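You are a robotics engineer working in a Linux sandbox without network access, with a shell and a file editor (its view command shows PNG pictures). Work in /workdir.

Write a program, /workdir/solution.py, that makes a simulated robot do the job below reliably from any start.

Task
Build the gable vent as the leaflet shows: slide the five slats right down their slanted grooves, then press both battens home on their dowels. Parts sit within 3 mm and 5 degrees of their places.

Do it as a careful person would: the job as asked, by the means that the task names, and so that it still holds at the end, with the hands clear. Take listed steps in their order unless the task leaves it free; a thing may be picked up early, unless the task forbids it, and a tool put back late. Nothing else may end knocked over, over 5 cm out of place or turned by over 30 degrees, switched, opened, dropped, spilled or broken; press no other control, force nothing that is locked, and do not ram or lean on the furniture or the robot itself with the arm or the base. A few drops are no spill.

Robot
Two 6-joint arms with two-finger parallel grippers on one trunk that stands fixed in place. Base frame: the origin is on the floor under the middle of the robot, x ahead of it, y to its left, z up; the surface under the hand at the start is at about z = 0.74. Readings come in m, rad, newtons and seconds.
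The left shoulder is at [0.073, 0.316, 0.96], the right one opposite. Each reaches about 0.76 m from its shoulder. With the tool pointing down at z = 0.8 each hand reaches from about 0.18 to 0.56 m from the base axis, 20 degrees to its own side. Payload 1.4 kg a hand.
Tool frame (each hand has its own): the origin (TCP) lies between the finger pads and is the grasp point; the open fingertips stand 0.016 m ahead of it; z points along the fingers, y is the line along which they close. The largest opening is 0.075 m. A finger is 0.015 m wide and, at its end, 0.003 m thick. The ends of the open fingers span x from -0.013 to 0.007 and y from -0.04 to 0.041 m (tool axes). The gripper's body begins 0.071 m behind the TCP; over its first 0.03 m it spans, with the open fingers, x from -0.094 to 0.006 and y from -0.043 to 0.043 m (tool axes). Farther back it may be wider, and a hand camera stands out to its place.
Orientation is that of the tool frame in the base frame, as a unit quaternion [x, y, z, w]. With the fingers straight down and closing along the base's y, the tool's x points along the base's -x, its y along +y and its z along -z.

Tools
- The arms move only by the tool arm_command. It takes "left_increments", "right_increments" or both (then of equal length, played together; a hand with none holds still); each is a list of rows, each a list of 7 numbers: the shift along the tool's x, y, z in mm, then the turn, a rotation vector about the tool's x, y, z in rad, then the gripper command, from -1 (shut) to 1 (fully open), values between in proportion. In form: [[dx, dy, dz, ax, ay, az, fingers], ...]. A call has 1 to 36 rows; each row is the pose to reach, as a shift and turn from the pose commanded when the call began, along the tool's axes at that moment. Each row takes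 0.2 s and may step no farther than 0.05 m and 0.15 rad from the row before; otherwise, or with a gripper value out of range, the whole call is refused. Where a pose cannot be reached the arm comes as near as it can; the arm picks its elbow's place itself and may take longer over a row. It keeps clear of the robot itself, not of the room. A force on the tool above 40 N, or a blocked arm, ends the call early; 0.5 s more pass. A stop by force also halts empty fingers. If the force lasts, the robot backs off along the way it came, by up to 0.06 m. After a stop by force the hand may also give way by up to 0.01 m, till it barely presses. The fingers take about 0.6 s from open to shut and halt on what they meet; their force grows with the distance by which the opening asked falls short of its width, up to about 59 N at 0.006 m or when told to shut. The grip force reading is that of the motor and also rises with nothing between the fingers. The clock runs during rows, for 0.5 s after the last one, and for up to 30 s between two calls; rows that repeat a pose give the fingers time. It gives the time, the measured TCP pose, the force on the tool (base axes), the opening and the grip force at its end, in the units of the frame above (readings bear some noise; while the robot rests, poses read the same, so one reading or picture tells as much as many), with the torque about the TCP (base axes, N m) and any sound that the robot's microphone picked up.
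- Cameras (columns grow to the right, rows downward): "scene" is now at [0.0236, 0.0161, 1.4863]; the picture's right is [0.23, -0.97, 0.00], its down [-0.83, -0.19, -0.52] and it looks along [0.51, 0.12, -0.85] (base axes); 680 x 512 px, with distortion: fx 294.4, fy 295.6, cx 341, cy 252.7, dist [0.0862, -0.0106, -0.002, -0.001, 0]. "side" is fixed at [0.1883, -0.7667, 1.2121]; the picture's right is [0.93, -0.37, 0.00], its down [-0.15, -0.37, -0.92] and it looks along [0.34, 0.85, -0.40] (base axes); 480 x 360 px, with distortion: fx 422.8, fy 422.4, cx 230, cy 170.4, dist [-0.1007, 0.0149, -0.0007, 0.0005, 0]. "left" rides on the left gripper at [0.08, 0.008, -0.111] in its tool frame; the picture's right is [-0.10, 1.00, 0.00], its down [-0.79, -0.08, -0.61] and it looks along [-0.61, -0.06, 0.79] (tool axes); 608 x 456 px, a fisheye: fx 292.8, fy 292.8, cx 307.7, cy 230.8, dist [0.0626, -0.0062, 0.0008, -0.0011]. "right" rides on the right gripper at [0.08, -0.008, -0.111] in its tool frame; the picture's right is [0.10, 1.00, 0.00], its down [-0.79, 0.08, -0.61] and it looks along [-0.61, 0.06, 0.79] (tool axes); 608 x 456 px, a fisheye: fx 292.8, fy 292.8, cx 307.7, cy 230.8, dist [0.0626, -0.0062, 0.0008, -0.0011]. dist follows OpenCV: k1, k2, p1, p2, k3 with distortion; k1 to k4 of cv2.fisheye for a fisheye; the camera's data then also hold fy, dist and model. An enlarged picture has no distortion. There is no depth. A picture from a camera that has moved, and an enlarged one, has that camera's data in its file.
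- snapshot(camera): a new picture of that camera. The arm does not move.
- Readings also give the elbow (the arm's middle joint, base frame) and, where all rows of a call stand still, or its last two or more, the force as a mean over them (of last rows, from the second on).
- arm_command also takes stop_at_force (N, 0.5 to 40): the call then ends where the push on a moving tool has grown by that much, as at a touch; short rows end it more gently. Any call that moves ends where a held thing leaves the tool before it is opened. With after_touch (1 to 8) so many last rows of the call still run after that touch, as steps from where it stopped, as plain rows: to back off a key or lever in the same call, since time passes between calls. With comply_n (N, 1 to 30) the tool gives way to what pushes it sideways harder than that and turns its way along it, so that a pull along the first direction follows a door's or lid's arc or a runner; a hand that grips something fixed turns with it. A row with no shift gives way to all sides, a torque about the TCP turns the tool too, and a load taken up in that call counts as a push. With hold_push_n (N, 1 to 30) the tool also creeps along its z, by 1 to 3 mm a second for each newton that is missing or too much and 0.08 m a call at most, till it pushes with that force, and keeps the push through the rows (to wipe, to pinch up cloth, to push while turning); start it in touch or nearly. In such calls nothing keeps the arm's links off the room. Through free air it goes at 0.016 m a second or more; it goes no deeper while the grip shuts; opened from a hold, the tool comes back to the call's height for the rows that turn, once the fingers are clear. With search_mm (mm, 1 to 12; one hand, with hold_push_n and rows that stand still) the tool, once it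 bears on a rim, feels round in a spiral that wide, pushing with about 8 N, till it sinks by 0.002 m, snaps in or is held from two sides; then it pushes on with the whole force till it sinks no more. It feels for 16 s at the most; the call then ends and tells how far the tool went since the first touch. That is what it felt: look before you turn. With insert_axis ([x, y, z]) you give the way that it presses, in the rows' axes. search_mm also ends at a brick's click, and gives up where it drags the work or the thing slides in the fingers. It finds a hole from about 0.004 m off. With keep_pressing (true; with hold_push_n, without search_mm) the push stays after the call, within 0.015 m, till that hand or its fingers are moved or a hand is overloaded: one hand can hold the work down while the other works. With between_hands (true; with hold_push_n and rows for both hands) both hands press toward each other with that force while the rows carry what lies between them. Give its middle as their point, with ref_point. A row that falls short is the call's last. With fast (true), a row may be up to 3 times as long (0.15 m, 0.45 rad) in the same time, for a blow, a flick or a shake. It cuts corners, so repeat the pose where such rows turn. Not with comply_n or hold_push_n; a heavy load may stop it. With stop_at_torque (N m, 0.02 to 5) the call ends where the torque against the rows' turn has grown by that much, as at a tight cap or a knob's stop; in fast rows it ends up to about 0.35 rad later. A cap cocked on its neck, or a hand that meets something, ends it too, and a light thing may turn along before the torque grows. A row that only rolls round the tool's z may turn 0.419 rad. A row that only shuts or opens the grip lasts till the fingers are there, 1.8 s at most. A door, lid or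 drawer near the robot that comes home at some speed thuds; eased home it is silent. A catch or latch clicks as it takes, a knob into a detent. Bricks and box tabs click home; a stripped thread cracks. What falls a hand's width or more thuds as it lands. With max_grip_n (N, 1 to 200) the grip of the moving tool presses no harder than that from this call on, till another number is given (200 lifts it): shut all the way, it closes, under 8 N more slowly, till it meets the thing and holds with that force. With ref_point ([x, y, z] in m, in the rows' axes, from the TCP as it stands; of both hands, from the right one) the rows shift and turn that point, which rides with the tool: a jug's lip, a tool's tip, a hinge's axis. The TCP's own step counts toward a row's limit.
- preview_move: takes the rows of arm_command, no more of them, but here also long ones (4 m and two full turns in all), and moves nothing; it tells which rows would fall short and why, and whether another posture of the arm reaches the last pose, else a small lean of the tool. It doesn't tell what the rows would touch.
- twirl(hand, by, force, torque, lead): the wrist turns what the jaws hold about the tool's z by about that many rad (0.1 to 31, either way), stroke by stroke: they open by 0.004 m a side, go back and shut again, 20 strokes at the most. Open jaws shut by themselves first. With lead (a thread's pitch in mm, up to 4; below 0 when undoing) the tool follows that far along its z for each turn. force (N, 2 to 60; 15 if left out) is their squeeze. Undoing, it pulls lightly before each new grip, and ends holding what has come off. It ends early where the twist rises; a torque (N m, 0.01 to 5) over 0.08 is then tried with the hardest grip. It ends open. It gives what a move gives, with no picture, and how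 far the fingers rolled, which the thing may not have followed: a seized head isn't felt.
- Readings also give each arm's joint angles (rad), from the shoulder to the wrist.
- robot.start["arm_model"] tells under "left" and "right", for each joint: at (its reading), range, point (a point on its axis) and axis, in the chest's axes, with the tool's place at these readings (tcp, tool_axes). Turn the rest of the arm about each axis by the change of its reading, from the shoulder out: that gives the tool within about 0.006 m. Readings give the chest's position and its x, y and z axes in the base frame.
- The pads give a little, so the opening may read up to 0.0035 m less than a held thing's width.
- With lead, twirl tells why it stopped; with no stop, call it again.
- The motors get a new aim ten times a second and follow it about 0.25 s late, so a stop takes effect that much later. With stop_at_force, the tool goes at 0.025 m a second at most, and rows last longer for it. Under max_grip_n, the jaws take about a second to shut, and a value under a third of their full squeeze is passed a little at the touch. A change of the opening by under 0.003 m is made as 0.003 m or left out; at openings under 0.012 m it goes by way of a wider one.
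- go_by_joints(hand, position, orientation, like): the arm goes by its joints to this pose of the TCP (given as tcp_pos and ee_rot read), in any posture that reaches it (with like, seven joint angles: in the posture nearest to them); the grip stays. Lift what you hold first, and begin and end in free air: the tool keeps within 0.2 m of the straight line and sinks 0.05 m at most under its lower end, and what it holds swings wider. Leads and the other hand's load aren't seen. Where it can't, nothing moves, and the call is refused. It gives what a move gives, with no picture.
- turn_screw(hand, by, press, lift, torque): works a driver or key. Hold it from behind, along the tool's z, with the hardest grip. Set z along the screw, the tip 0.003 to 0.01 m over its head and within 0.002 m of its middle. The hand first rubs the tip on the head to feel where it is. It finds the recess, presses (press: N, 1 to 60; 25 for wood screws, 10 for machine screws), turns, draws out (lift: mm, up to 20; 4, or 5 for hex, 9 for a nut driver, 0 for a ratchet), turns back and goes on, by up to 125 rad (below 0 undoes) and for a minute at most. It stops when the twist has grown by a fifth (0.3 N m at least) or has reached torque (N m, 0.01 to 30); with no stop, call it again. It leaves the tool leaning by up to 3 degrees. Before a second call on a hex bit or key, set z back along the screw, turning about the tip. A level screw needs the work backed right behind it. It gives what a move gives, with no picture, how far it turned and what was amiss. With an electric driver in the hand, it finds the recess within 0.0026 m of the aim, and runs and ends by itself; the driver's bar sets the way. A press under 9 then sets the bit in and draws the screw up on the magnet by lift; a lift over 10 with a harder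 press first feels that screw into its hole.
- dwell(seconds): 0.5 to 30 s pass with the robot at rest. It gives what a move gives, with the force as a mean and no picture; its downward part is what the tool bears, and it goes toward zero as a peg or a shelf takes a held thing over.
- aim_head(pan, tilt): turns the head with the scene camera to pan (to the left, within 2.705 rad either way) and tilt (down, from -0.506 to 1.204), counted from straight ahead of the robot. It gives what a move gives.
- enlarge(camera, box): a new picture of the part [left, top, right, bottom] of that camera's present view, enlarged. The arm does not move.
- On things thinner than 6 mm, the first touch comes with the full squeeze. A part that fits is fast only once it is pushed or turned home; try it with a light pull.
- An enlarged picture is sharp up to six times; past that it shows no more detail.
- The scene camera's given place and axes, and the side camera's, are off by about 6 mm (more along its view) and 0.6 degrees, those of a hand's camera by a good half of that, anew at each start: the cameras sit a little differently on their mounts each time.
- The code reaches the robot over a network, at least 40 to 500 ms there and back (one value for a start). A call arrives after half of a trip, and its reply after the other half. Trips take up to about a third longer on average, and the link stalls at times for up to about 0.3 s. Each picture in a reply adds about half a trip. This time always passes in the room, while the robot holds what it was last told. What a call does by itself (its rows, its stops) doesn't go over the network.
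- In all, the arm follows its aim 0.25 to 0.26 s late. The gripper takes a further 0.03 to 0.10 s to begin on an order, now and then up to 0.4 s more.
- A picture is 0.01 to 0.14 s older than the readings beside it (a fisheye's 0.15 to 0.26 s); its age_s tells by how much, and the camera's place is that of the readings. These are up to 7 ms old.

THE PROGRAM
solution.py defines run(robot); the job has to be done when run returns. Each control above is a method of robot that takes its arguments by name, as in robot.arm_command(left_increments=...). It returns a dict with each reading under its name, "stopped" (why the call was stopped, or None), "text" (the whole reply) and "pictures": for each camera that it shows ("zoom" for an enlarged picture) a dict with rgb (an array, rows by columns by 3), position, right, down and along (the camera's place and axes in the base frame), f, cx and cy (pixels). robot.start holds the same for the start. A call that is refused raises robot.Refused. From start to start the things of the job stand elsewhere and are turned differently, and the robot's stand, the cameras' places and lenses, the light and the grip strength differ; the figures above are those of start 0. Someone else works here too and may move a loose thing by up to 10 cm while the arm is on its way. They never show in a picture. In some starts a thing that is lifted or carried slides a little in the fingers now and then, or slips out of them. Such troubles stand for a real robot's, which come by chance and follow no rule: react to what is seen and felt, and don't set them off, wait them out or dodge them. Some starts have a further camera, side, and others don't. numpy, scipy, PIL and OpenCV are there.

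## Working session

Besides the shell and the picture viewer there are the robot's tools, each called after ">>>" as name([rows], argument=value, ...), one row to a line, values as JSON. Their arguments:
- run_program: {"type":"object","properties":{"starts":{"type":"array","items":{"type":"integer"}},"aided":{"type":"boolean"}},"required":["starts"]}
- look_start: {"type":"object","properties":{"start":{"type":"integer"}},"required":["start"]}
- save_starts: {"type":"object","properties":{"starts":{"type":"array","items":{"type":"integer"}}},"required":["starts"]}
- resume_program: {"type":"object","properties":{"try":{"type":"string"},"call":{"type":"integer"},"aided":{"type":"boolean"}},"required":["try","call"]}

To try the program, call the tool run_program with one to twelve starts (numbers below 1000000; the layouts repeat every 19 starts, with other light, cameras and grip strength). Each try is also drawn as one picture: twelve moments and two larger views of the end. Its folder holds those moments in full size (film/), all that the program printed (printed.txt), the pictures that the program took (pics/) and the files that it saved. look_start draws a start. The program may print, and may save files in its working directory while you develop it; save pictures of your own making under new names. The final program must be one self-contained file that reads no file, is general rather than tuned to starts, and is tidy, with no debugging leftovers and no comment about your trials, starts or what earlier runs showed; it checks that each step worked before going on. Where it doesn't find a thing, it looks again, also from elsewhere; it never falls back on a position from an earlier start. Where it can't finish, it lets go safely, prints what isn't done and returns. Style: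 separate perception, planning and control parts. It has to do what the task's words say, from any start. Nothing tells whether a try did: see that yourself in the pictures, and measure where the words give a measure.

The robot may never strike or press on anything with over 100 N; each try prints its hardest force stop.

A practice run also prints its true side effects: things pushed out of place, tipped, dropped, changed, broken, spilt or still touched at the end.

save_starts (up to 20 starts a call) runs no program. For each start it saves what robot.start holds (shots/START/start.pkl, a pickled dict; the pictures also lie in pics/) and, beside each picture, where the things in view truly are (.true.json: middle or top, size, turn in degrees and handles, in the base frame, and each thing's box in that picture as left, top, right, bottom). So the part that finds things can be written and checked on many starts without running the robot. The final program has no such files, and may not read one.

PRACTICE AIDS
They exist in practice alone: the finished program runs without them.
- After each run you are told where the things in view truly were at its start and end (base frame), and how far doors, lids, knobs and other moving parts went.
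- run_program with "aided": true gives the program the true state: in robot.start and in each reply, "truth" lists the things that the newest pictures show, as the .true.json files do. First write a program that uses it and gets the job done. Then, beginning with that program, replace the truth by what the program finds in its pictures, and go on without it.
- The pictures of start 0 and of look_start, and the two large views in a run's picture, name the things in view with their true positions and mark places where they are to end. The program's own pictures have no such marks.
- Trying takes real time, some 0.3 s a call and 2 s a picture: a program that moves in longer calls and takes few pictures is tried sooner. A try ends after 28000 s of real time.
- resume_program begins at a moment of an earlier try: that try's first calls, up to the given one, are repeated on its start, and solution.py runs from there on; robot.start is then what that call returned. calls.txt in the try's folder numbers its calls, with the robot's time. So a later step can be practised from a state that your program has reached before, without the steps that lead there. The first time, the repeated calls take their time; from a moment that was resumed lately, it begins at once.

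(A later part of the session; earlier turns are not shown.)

>>> run_program(starts=[41,43,44,47], aided=true)

```text
start 41: the program ran to its end; ended at 882 s after 508 calls; force stops 0; side effects: none; picture: runs/025_start41/film.png
truly, at the start (base frame, m): vent frame middle [0.499, 0.03, 0.779], turned -11.0 degrees; cedar slat middle [0.397, 0.428, 0.787], turned -112.0 degrees; cedar slat middle [0.448, 0.407, 0.787], turned -112.0 degrees; cedar slat middle [0.499, 0.386, 0.787], turned -112.0 degrees; cedar slat middle [0.55, 0.365, 0.787], turned -112.0 degrees; cedar slat middle [0.601, 0.345, 0.787], turned -112.0 degrees; cedar batten middle [0.45, -0.203, 0.748], turned -92.0 degrees; cedar batten middle [0.495, -0.277, 0.748], turned -92.0 degrees; slat rack middle [0.499, 0.386, 0.757], turned -112.0 degrees
truly, at the end (base frame, m): vent frame middle [0.483, 0.034, 0.779], turned -59.0 degrees; cedar slat middle [0.41, -0.007, 0.774], turned 121.0 degrees; cedar slat middle [0.45, 0.015, 0.774], turned 121.0 degrees; cedar slat middle [0.49, 0.038, 0.774], turned 121.0 degrees; cedar slat middle [0.529, 0.062, 0.774], turned 121.0 degrees; cedar slat middle [0.569, 0.085, 0.774], turned 121.0 degrees; cedar batten middle [0.544, -0.069, 0.812], turned -59.0 degrees; cedar batten middle [0.422, 0.138, 0.812], turned -59.0 degrees; slat rack middle [0.501, 0.386, 0.757], turned -112.0 degrees

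start 43: the program ran to its end; ended at 458 s after 337 calls; force stops 0; side effects: none; picture: runs/025_start43/film.png
truly, at the start (base frame, m): vent frame middle [0.485, 0.008, 0.779], turned -97.0 degrees; cedar slat middle [0.385, 0.301, 0.787], turned -81.0 degrees; cedar slat middle [0.44, 0.309, 0.787], turned -81.0 degrees; cedar slat middle [0.494, 0.318, 0.787], turned -81.0 degrees; cedar slat middle [0.548, 0.327, 0.787], turned -81.0 degrees; cedar slat middle [0.603, 0.336, 0.787], turned -81.0 degrees; cedar batten middle [0.563, -0.25, 0.748], turned -80.0 degrees; cedar batten middle [0.579, -0.357, 0.748], turned -90.0 degrees; slat rack middle [0.494, 0.318, 0.757], turned -81.0 degrees
truly, at the end (base frame, m): vent frame middle [0.497, -0.07, 0.779], turned -79.0 degrees; cedar slat middle [0.383, 0.3, 0.787], turned -82.0 degrees; cedar slat middle [0.437, 0.308, 0.787], turned -82.0 degrees; cedar slat middle [0.472, -0.075, 0.805], turned -79.0 degrees; cedar slat middle [0.55, -0.06, 0.774], turned -79.0 degrees; cedar slat middle [0.596, -0.051, 0.774], turned -79.0 degrees; cedar batten middle [0.563, -0.25, 0.748], turned -80.0 degrees; cedar batten middle [0.579, -0.357, 0.748], turned -90.0 degrees; slat rack middle [0.493, 0.316, 0.757], turned -82.0 degrees
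Not done: 3 of the slats and 2 of the battens are not home (a step is out of reach).

start 44: the program ran to its end; ended at 1033 s after 537 calls; force stops 0; side effects: none; picture: runs/025_start44/film.png
truly, at the start (base frame, m): vent frame middle [0.425, 0.009, 0.779], turned 80.0 degrees; cedar slat middle [0.432, 0.323, 0.787], turned -85.0 degrees; cedar slat middle [0.486, 0.327, 0.787], turned -85.0 degrees; cedar slat middle [0.541, 0.332, 0.787], turned -85.0 degrees; cedar slat middle [0.596, 0.336, 0.787], turned -85.0 degrees; cedar slat middle [0.651, 0.341, 0.787], turned -85.0 degrees; cedar batten middle [0.471, -0.215, 0.748], turned -93.0 degrees; cedar batten middle [0.509, -0.283, 0.748], turned 94.0 degrees; slat rack middle [0.541, 0.332, 0.757], turned -85.0 degrees
truly, at the end (base frame, m): vent frame middle [0.364, -0.046, 0.779], turned 178.0 degrees; cedar slat middle [0.366, 0.037, 0.774], turned -2.0 degrees; cedar slat middle [0.364, -0.009, 0.774], turned -2.0 degrees; cedar slat middle [0.364, -0.055, 0.774], turned -2.0 degrees; cedar slat middle [0.362, -0.101, 0.774], turned -2.0 degrees; cedar slat middle [0.361, -0.147, 0.774], turned -2.0 degrees; cedar batten middle [0.244, -0.043, 0.812], turned -2.0 degrees; cedar batten middle [0.484, -0.05, 0.812], turned 178.0 degrees; slat rack middle [0.541, 0.327, 0.757], turned -87.0 degrees

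start 47: the program ran to its end; ended at 796 s after 542 calls; force stops 0; side effects: none; picture: runs/025_start47/film.png
truly, at the start (base frame, m): vent frame middle [0.554, -0.067, 0.779], turned -68.0 degrees; cedar slat middle [0.413, 0.25, 0.787], turned -89.0 degrees; cedar slat middle [0.468, 0.251, 0.787], turned -89.0 degrees; cedar slat middle [0.523, 0.251, 0.787], turned -89.0 degrees; cedar slat middle [0.578, 0.252, 0.787], turned -89.0 degrees; cedar slat middle [0.633, 0.253, 0.787], turned -89.0 degrees; cedar batten middle [0.56, -0.3, 0.748], turned -82.0 degrees; cedar batten middle [0.52, -0.463, 0.748], turned -84.0 degrees; slat rack middle [0.523, 0.251, 0.757], turned -89.0 degrees
truly, at the end (base frame, m): vent frame middle [0.515, -0.057, 0.779], turned -80.0 degrees; cedar slat middle [0.432, -0.071, 0.774], turned -80.0 degrees; cedar slat middle [0.478, -0.064, 0.774], turned -80.0 degrees; cedar slat middle [0.523, -0.056, 0.774], turned -80.0 degrees; cedar slat middle [0.568, -0.047, 0.774], turned -80.0 degrees; cedar slat middle [0.614, -0.04, 0.774], turned -80.0 degrees; cedar batten middle [0.495, 0.061, 0.818], turned -80.0 degrees; cedar batten middle [0.52, -0.463, 0.748], turned -84.0 degrees; slat rack middle [0.524, 0.248, 0.757], turned -90.0 degrees
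Not done: 0 of the slats and 2 of the battens are not home (a step is out of reach).
```

```bash
cd /workdir && ls && wc -l src/*.py && cat build.sh brief.sh show.sh && cat inj1.py
```

```text
__pycache__
brief.sh
build.sh
dev.py
inj1.py
lib.py
meas.py
mos.py
pics
reach.py
replay.py
runs
shots
show.sh
solution.py
src
src_023
start0
stats.py
t1.py
t10.py
t11.py
t12.py
t13.py
t14.py
t15.py
t16.py
t17.py
t18.py
t19.py
t2.py
t20.py
t21.py
t22.py
t23.py
t24.py
t3.py
t4.py
t5.py
t6.py
t7.py
t8.py
t9.py
v
    80 src/a_geom.py
   189 src/b_parts.py
   406 src/c_vision.py
   105 src/d_kin.py
   193 src/e_arm.py
    37 src/exp1.py
    53 src/exp2.py
    18 src/exp3.py
    30 src/exp4.py
     9 src/exp5.py
    28 src/exp6.py
    26 src/exp7.py
    30 src/exp8.py
    18 src/exp9.py
    45 src/exp_common.py
   258 src/f_bench.py
   185 src/g_plan.py
   298 src/h_grips.py
   287 src/i_skills.py
   186 src/j_job.py
    42 src/kin.py
    76 src/zdev.py
  2599 total
#!/bin/bash
# build.sh [extra file]: development build;  build.sh final: clean build
cd /workdir
if [ "$1" = final ]; then python3 final.py; else cat src/[a-z]_*.py src/zdev.py $1 > solution.py; fi
python3 -m py_compile solution.py
#!/bin/bash
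# brief.sh run prefix: only the unusual lines of every start
for d in /workdir/runs/$1*; do echo "== $(basename $d) calls $(wc -l < $d/calls.txt) refused $(grep -c preview_move $d/out.txt) moves $(grep -c ' frame frame' $d/out.txt) rack $(grep -cE '^#[0-9]+ rack ' $d/out.txt) h: $(grep -E '^#[0-9]+ heights' $d/out.txt | sed 's/.*\[//;s/\].*//' | awk '{printf "%s ", ($1>$2?$1:$2)}') press: $(grep -E '^#[0-9]+ press' $d/out.txt | awk -F'[][]' '{split($2,a," ");printf "%s ",a[3]}') entries $(grep -c entered $d/out.txt)"; grep -E "SETBACK|  ! arm|Traceback" $d/out.txt | grep -v "None heard: snap" | cut -c1-${2:-140} | head -${3:-6}; tail -3 $d/printed.txt 2>/dev/null | cut -c1-200; done
#!/bin/bash
# show.sh run [from call] [width]: condensed log
f=$(ls -d /workdir/runs/$1* | tail -1)/out.txt
grep -v -E "^#[0-9]+ (look|    glide|align)|preview_move" $f | awk -v n=${2:-0} '{c=substr($1,2)+0; if(c>=n)print}' | cut -c1-${3:-150} | head -${4:-60}

# ---- fault injection (development only)
_cnt={}
def _hit(k):
    _cnt[k]=_cnt.get(k,0)+1;return _cnt[k]
def _drop(arm):
    arm.open(arm.gap+14*MM);load,arm.load=arm.load,None
    arm.glide(arm.pose@shift(z=-25*MM));arm.close();arm.load=load
    note('INJECTED DROP',arm.gap);truths('slat' if arm.side=='left' else 'batten')
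    raise Setback('injected')
_glide=Arm.glide
def _glide2(self,*t,**k):
    if self.load is not None and len(t)==2 and self.load.shape is SLAT:
        n=_hit('lift slat')
        if n in(1,3):
            _glide(self,shift(z=(12 if n==1 else 40)*MM)@self.pose);_drop(self)
    if self.load is not None and len(t)==5 and self.load.shape is SLAT:
        if _hit('entry')==3: _glide(self,*t,**k);_drop(self)
    if self.load is not None and len(t)==2 and self.load.shape is BATTEN:
        if _hit('lift batten')==1: _glide(self,*t,**k);_drop(self)
    return _glide(self,*t,**k)
Arm.glide=_glide2
_fs=Job.fit_slat
def _fs2(self,g):
    if g==1 and _hit('park slat')==1: note('INJECTED PARK');return self.park_loads()
    return _fs(self,g)
Job.fit_slat=_fs2
_fb=Job.fit_batten
def _fb2(self,g):
    if _hit('park batten')==2: note('INJECTED PARK');return self.park_loads()
    return _fb(self,g)
Job.fit_batten=_fb2
_press=Arm.press
def _press2(self,f,l):
    if self.load is not None and _hit('press')<=3: return
    return _press(self,f,l)
Arm.press=_press2
_h=Skills.heights
def _h2(self,part,*a):
    h=_h(self,part,*a)
    if part.shape is SLAT and _hit('heights')in(1,6): note('INJECTED STUCK');return h+(3*MM,4*MM)
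    return h
Skills.heights=_h2
```

```bash
cd /workdir && ./brief.sh 025 | cut -c1-260 | head -150
```

```text
== 025_start41 calls 508 refused 0 moves 1 rack 2 h: -0.7 0.8 1.1 0.3 1. 6.7 5. 0. 0.4  press: -20. -28. -35. -20. -20.  entries 8
#64 SETBACK injected
#113 SETBACK injected
#178 SETBACK injected
#305   ! arm_command None heard: thud
#307 SETBACK injected
#347 SETBACK the batten did not find its dowels
== 025_start43 calls 337 refused 0 moves 1 rack 2 h: 0. -1.3 0.1 37.7 45.2 49.2 35.9 35.8 35.7 35.5 36.4 38.8 35.7 36. 35.7 35.6 35.3  press: -7.1 -7.1  entries 2
#62 SETBACK injected
#101 SETBACK a step is out of reach
#124 SETBACK injected
#189 SETBACK injected
#201 SETBACK a step is out of reach
#228 SETBACK a slat sticks in its grooves
Not done: 3 of the slats and 2 of the battens are not home (a step is out of reach).
== 025_start44 calls 537 refused 0 moves 1 rack 2 h: -0.1 -1. 0.5 43.5 0.3 0.1 0.2 0.3 9.3 4.7 0.5 1.  press: -7.1 -7.1 -7.1 -7.1 -7.1 -7.1 -20. -28. -35. -20. -20.  entries 7
#66 SETBACK injected
#139 SETBACK injected
#218 SETBACK injected
#271 SETBACK the part does not go down where it is to stand
#375 SETBACK injected
== 025_start47 calls 542 refused 4 moves 0 rack 2 h: 0.2 -0.3 0.3 0.1 1.1 0.6 0.5 7. 5.1 5. 4.9 4.8 4.8 4.8 4.8 4.8 4.8 4.8  press: -7.1 -7.1  entries 7
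#38 SETBACK something is in the way of the right hand
#72 SETBACK injected
#108 SETBACK a step is out of reach
#131 SETBACK injected
#196 SETBACK injected
#298 SETBACK the slat did not find its grooves
Not done: 0 of the slats and 2 of the battens are not home (a step is out of reach).
```

```bash
cd /workdir && cat src/a_geom.py src/b_parts.py src/d_kin.py
```

```text
"""Builds the gable vent: five slats into their slanted grooves, two battens onto their dowels."""
import functools
import itertools

import cv2
import numpy as np
from scipy.spatial import ConvexHull
from scipy.spatial.transform import Rotation

# =============================================================================
# Geometry helpers. A pose is a 4 x 4 matrix; lengths are metres.
# =============================================================================

MM = 1e-3
DEG = np.pi / 180


def pose(rotation=None, position=(0, 0, 0)):
    result = np.eye(4)
    if rotation is not None:
        result[:3, :3] = rotation
    result[:3, 3] = position
    return result


def shift(x=0.0, y=0.0, z=0.0):
    return pose(None, (x, y, z))


def turn(axis, angle):
    """One pose, or a stack of them for an array of angles."""
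    c, s = np.cos(angle), np.sin(angle)
    i, j = {'x': (1, 2), 'y': (2, 0), 'z': (0, 1)}[axis]
    result = np.zeros(np.shape(angle) + (4, 4)) + np.eye(4)
    result[..., i, i], result[..., i, j], result[..., j, i], result[..., j, j] = c, -s, s, c
    return result


def flat(x, y, z, yaw):
    return shift(x, y, z) @ turn('z', yaw)


def inverse(t):
    return pose(t[:3, :3].T, -t[:3, :3].T @ t[:3, 3])


def apply(t, points):
    return np.asarray(points) @ t[:3, :3].T + t[:3, 3]


def from_vector(v):
    """Pose from [shift, rotation vector]."""
    return pose(cv2.Rodrigues(np.array(v[3:], float))[0], v[:3])


def to_vector(t):
    return np.r_[t[:3, 3], Rotation.from_matrix(t[:3, :3]).as_rotvec()]


def blend(a, b, share):
    return a @ from_vector(to_vector(inverse(a) @ b) * share)


def apart(a, b):
    """Distance and angle between two poses."""
    v = to_vector(inverse(a) @ b)
    return np.linalg.norm(v[:3]), np.linalg.norm(v[3:])


def yaw_of(t):
    return np.arctan2(t[1, 0], t[0, 0])


def wrap(angle, period=2 * np.pi):
    return (angle + period / 2) % period - period / 2


def unit(v):
    return v / np.maximum(np.linalg.norm(v, axis=-1, keepdims=True), 1e-12)


# =============================================================================
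# The kit's parts and the robot's own shape
# =============================================================================

BENCH_Z = 0.74
# Frame axes: origin in the middle of its top, x along the slats, grooves falling toward +y.
FRAME_SIZE = np.array([254.0, 305.0, 63.5]) * MM
FRAME_TOP = BENCH_Z + FRAME_SIZE[2]
WALL = 19 * MM
GROOVE_DEPTH, GROOVE_PITCH, GROOVES = 7 * MM, 46 * MM, 5
DOWEL_X, DOWEL_Y, DOWEL_HEIGHT, HOLE_RADIUS = 120 * MM, 141.7 * MM, 14.5 * MM, 4.6 * MM
SLAT_SIZE = np.array([228.0, 9.5, 70.0]) * MM
BATTEN_SIZE = np.array([305.0, 32.0, 16.0]) * MM
RACK_PITCH, RACK_SLAT_Z, RACK_SLOT_DEPTH = 55 * MM, BENCH_Z + 47 * MM, 22 * MM
AXES = np.eye(3)


def slat_seat(groove):
    """A seated slat in the frame's axes: its z points up the groove."""
    return shift(0, -83.9 * MM + groove * GROOVE_PITCH, -29.5 * MM) @ turn('x', 45 * DEG)


def batten_seat(stile):
    return shift(stile * DOWEL_X, 0, BATTEN_SIZE[2] / 2) @ turn('z', 90 * DEG)


def rack_slot(slot):
    return shift(y=(slot - 2) * RACK_PITCH)


def box_corners(low, high):
    return np.array(list(itertools.product(*zip(low, high))))


class Solid:
    """A convex piece of matter, for tests of sight lines and of clearance."""

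    def __init__(self, corners):
        self.corners = np.asarray(corners, float)
        planes = np.unique(np.round(ConvexHull(self.corners).equations, 6), axis=0)
        self.normals, self.offsets = planes[:, :3], planes[:, 3]
        self.rim = np.vstack([self.corners, [(a + b) / 2 for a, b in itertools.combinations(self.corners, 2)]])

    def skin(self, spacing):
        """Points all over the surface."""
        points = []
        for a, b, c in self.corners[ConvexHull(self.corners).simplices]:
            a, b, c = min(itertools.permutations((a, b, c)), key=lambda t: -np.linalg.norm(t[1] - t[2]))
            u, v = np.meshgrid(*(np.linspace(0, 1, int(np.linalg.norm(end - a) / spacing) + 2) for end in (b, c)))
            inside = u + v < 1.001
            points.append(a + np.outer(u[inside], b - a) + np.outer(v[inside], c - a))
        return np.unique(np.round(np.vstack(points), 4), axis=0)

    def distance(self, points):
        """Never more than the true distance; below 0 inside."""
        return (points @ self.normals.T + self.offsets).max(-1)

    def hides(self, eye, points, margin):
        """Whether the solid, grown by margin, stands between the eye and each point."""
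        start = self.normals @ eye + self.offsets - margin
        if start.max() < 0:
            return np.zeros(len(points), bool)
        slope = (points - eye) @ self.normals.T
        slope[np.abs(slope) < 1e-12] = 1e-12
        crossing = -start / slope
        enters = np.where(slope < 0, crossing, 0).max(1)
        leaves = np.where(slope > 0, crossing, 1).min(1)
        return np.maximum(enters, 0) < np.minimum(leaves, 1)


class Shape:
    """Points along a part's edges, each with the two faces that meet there, and the part's solids."""

    def __init__(self, spacing=3 * MM):
        self.spacing = spacing
        self.solids = []
        self.edges = 0
        self.samples = np.zeros((0, 15))

    def add_edge(self, a, b, face1, face2, bevel=0.0, trust=1.0):
        a, b = np.array(a, float), np.array(b, float)
        length = np.linalg.norm(b - a)
        count = max(2, int(length / self.spacing) - 1)
        end = min(3 * MM / length, 0.35)
        points = a + np.linspace(end, 1 - end, count)[:, None] * (b - a)
        common = np.r_[(b - a) / length, unit(np.array(face1, float)), unit(np.array(face2, float)),
                       bevel, trust, self.edges]
        self.samples = np.vstack([self.samples, np.c_[points, np.tile(common, (count, 1))]])
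        self.edges += 1

    def add_box(self, size, bevel):
        half = np.asarray(size) / 2
        for along in range(3):
            i, j = (along + 1) % 3, (along + 2) % 3
            for si, sj in itertools.product((-1, 1), repeat=2):
                middle = si * half[i] * AXES[i] + sj * half[j] * AXES[j]
                self.add_edge(middle - half[along] * AXES[along], middle + half[along] * AXES[along],
                              si * AXES[i], sj * AXES[j], bevel)
        self.solids.append(Solid(box_corners(-half, half)))
        return self


def frame_shape():
    shape = Shape()
    (wide, long, _), high = FRAME_SIZE / 2, FRAME_SIZE[2]
    inner, rail, back, mesh = wide - WALL, long - WALL, wide - WALL + GROOVE_DEPTH, -59.6 * MM
    x, y, z = AXES
    for s in (-1, 1):
        shape.add_edge((s * wide, -long, 0), (s * wide, long, 0), z, s * x)
        shape.add_edge((s * wide, -long, -high), (s * wide, long, -high), s * x, -z, trust=0.4)
        shape.add_edge((s * inner, -rail, mesh), (s * inner, rail, mesh), -s * x, -z, trust=0.4)
        shape.add_edge((-inner, s * long, 0), (inner, s * long, 0), z, s * y, 1 * MM)
        shape.add_edge((-inner, s * rail, 0), (inner, s * rail, 0), z, -s * y, 1 * MM)
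        shape.add_edge((-wide, s * long, -high), (wide, s * long, -high), s * y, -z, trust=0.4)
        shape.add_edge((-inner, s * rail, mesh), (inner, s * rail, mesh), -s * y, -z, trust=0.4)
        for t in (-1, 1):
            shape.add_edge((s * wide, t * long, 0), (s * wide, t * long, -high), s * x, t * y)
            shape.add_edge((s * inner, t * long, 0), (s * wide, t * long, 0), z, t * y)
        land = -rail
        for groove in range(GROOVES):
            near, lip = np.array([-125.6, -104.0]) * MM + groove * GROOVE_PITCH
            shape.add_edge((s * inner, land, 0), (s * inner, near, 0), z, -s * x, 1 * MM)
            shape.add_edge((s * back, near, 0), (s * back, lip, 0), z, -s * x)
            shape.add_edge((s * inner, lip, 0), (s * back, lip, 0), z, -y - z)
            shape.add_edge((s * inner, lip + 5.5 * MM, -7 * MM), (s * inner, lip + 48 * MM, -49.5 * MM),
                           -s * x, -y - z, trust=0.4)
            land = lip
        shape.add_edge((s * inner, land, 0), (s * inner, rail, 0), z, -s * x, 1 * MM)
        shape.solids.append(Solid(box_corners((s * inner, -long, -high), (s * wide, long, 0))))
        shape.solids.append(Solid(box_corners((-inner, s * rail, -high), (inner, s * long, 0))))
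    return shape


def batten_shape():
    shape, top = Shape().add_box(BATTEN_SIZE, 1.2 * MM), BATTEN_SIZE[2] / 2
    for end in (-1, 1):
        for outward in turn('z', np.arange(6) * 60 * DEG)[:, :3, 0]:
            rim, along = (end * DOWEL_Y, 0, top) + HOLE_RADIUS * outward, np.cross(AXES[2], outward) * 2 * MM
            shape.add_edge(rim - along, rim + along, AXES[2], -outward, trust=0.4)
    return shape


def rack_shape():
    """The pale rack only hides things; it is found by the slats that stand in it."""
    shape, foot = Shape(), BENCH_Z - RACK_SLAT_Z
    for s in (-1, 1):
        shape.solids.append(Solid(box_corners((s * 64 * MM, -135 * MM, foot), (s * 85 * MM, 135 * MM, foot + 34 * MM))))
    return shape


def finger_shape():
    """The outline of the fully open fingers, as the hand's own camera sees it."""
    shape = Shape(spacing=1 * MM)
    for s in (-1, 1):
        tip, kink, knuckle, toe, heel = np.array([(7.2, 39.3, 17.6), (7.9, 44.3, -13.9), (8.4, 55.7, -42.5),
                                                  (-2.9, 37.5, 18.6), (-42.3, 38.0, -35.0)]) * (1, s, 1) * MM
        shape.add_edge(tip, kink, (1, 0, 0), (0, s, 0))
        shape.add_edge(kink, knuckle, (1, 0, 0), (0, s, 0))
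        shape.add_edge(toe, heel, (0, -s, 0), (-0.83, 0, 0.56))
    return shape


@functools.lru_cache(None)
def gripper_solids(opening):
    """Body, wrist, camera and fingers in the tool's axes."""
    opening = max(opening, 1 * MM)
    solids = [Solid(box_corners((-95, -45, -112), (8, 45, -71)) * MM),
              Solid(box_corners((-78, -34, -200), (-10, 34, -112)) * MM),
              Solid(box_corners((-10, -20, -165), (100, 20, -113)) * MM),
              Solid(box_corners((-90, -opening / MM / 2, -71), (8, opening / MM / 2, -55)) * MM)]
    sections = ((17, -5, 3), (-14, -28, 7), (-41, -52, 19), (-53, -91, 22), (-71, -94, 22))
    for s in (-1, 1):
        for pair in zip(sections, sections[1:]):
            solids.append(Solid([(x * MM, s * (opening / 2 + y * MM), z * MM) for z, heel, thick in pair
                                 for x in (heel, 8) for y in (0, thick)]))
    return solids


FRAME = frame_shape()
SLAT = Shape().add_box(SLAT_SIZE, 1.2 * MM)
BATTEN = batten_shape()
RACK = rack_shape()
FINGERS = finger_shape()
# Upper arm, forearm and wrist, each in the axes of the joint that carries it.
LINKS = (Solid(box_corners((-45, -50, -40), (45, 50, 300)) * MM),
         Solid(np.vstack([box_corners((-45, -50, -40), (45, 50, 100)), box_corners((210, -35, 25), (280, 35, 95))]) * MM),
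         Solid(box_corners((-40, -40, -110), (40, 40, 30)) * MM))
STAND_FRONT, STAND_TOP, TRUNK_FRONT = 0.17, 0.91, 0.02


# =============================================================================
# The arms' kinematics
# =============================================================================

class ArmModel:
    """Closed-form kinematics of one arm (base yaw, three pitch joints, wrist yaw, roll) for one pose or a stack."""

    SHOULDER_OFFSET, UPPER, FORE = 0.02, 0.264, (0.245, 0.06)
    WRIST, TOOL, CRANK = 0.074, 0.1663, 0.044
    LEAST_BEND = 0.3

    def __init__(self, side, start):
        data = start['arm_model'][side]
        self.sign = 1.0 if side == 'right' else -1.0
        self.base = np.array(start['chest position']) + [*data['point'][0][:2], 0.0]
        self.limits = np.delete(np.array(data['range']), 2, axis=0)
        self.straight = np.arctan2(self.FORE[1], self.FORE[0])
        self.limits[2, 0] = self.straight + self.LEAST_BEND

    def links(self, joints):
        """Poses of the shoulder, elbow, wrist pitch joint, wrist yaw joint and tool."""
        q = np.moveaxis(joints, -1, 0)
        shoulder = shift(*self.base) @ turn('z', self.sign * q[0]) @ shift(self.SHOULDER_OFFSET) @ turn('y', q[1])
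        elbow = shoulder @ shift(z=self.UPPER) @ turn('y', q[2] - np.pi / 2)
        wrist = elbow @ shift(self.FORE[0], 0, self.FORE[1]) @ turn('y', q[3] - np.pi / 2)
        hand = wrist @ shift(z=-self.WRIST) @ turn('x', -self.sign * (q[4] - np.pi / 2))
        tool = hand @ turn('z', -self.sign * q[5]) @ turn('y', np.pi) @ shift(self.CRANK, 0, self.TOOL)
        return shoulder, elbow, wrist, hand, tool

    def tool(self, joints):
        return self.links(joints)[-1]

    def joints(self, tool):
        """Joint angles for a tool pose. Beyond the arm's reach the elbow comes out bent backward."""
        x, y, z = np.moveaxis((tool @ shift(-self.CRANK, 0, -self.TOOL))[..., :3, 3] - self.base, -1, 0)
        heading = np.arctan2(y, x)
        local = turn('z', -heading) @ tool
        pitch = np.arctan2(-local[..., 0, 2], -local[..., 2, 2])
        swing = np.arcsin(np.clip(local[..., 1, 2], -1, 1))
        rest = turn('x', -swing) @ turn('y', -pitch) @ local
        roll = np.arctan2(-rest[..., 0, 1], rest[..., 1, 1])
        out = np.hypot(x, y) - self.SHOULDER_OFFSET + self.WRIST * np.sin(pitch)
        up = z + self.WRIST * np.cos(pitch)
        fore = np.hypot(*self.FORE)
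        cosine = (out ** 2 + up ** 2 - self.UPPER ** 2 - fore ** 2) / (2 * self.UPPER * fore)
        bend = np.arccos(np.clip(cosine, -1, 1)) - np.maximum(cosine - 1, 0)
        lean = np.arctan2(out, up) - np.arctan2(fore * np.sin(bend), self.UPPER + fore * np.cos(bend))
        elbow = bend + self.straight
        return np.stack([self.sign * heading, lean, elbow, wrap(pitch + np.pi - lean - elbow),
                         np.pi / 2 - self.sign * swing, -self.sign * roll], -1)

    def room(self, joints):
        """The least angle left to a joint's limit; below 0 where the pose can't be taken."""
        return np.minimum(joints - self.limits[:, 0], self.limits[:, 1] - joints).min(-1)


class Calibration:
    """Where the tool truly is for given joint readings. Learns the errors of the joints' zeros,
    of the arm's foot and of the tool's seat from the places at which the hand camera finds itself."""

    PRIOR = np.r_[np.array([0.7, 1.2, 2.0, 2.5, 1.2, 2.5]) * DEG, 4 * MM, 4 * MM, 2 * MM, spreads(2 * MM, 0.4 * DEG)]
    SCATTER = np.array(spreads(1.3 * MM, 0.22 * DEG))
    WIDEST = np.array(spreads(9 * MM, 2.7 * DEG))

    def __init__(self, model):
        self.model, self.sightings = model, []
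        self.errors, self.covariance = np.zeros(15), np.eye(15)

    def tool(self, joints, errors=None):
        errors = (self.errors if errors is None else errors) * self.PRIOR
        return shift(*errors[6:9]) @ self.model.tool(joints + errors[:6]) @ from_vector(errors[9:])

    def links(self, joints):
        errors = self.errors * self.PRIOR
        return [shift(*errors[6:9]) @ link for link in self.model.links(joints + errors[:6])[:3]]

    def joints(self, tool):
        errors = self.errors * self.PRIOR
        return self.model.joints(shift(*-errors[6:9]) @ tool @ inverse(from_vector(errors[9:]))) - errors[:6]

    def room(self, joints):
        """The least angle left to a limit, both as the joints read and as they truly stand."""
        return np.minimum(self.model.room(joints), self.model.room(joints + (self.errors * self.PRIOR)[:6]))

    def _slopes(self, joints):
        back = inverse(self.tool(joints))
        return np.array([to_vector(back @ self.tool(joints, self.errors + step)) for step in np.eye(15) / 100]).T * 100

    def spread(self, joints):
        slopes = self._slopes(joints)
        return np.minimum(np.sqrt(np.diag(slopes @ self.covariance @ slopes.T) + self.SCATTER ** 2), self.WIDEST)

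    def learn(self, joints, seen, doubt):
        self.sightings = [s for s in self.sightings if np.abs(s[0] - joints).max() > 0.1]
        self.sightings.append((joints, seen, np.hypot(doubt, self.SCATTER)))
        for robust in (0, 1):
            information, pull = np.eye(15), -self.errors
            for q, place, noise in self.sightings:
                slopes, miss = self._slopes(q) / noise[:, None], to_vector(inverse(self.tool(q)) @ place) / noise
                weight = 1 / (1 + robust * (miss @ miss) / 30)
                information, pull = information + weight * slopes.T @ slopes, pull + weight * slopes.T @ miss
            self.covariance = np.linalg.inv(information)
            self.errors = self.errors + self.covariance @ pull
```

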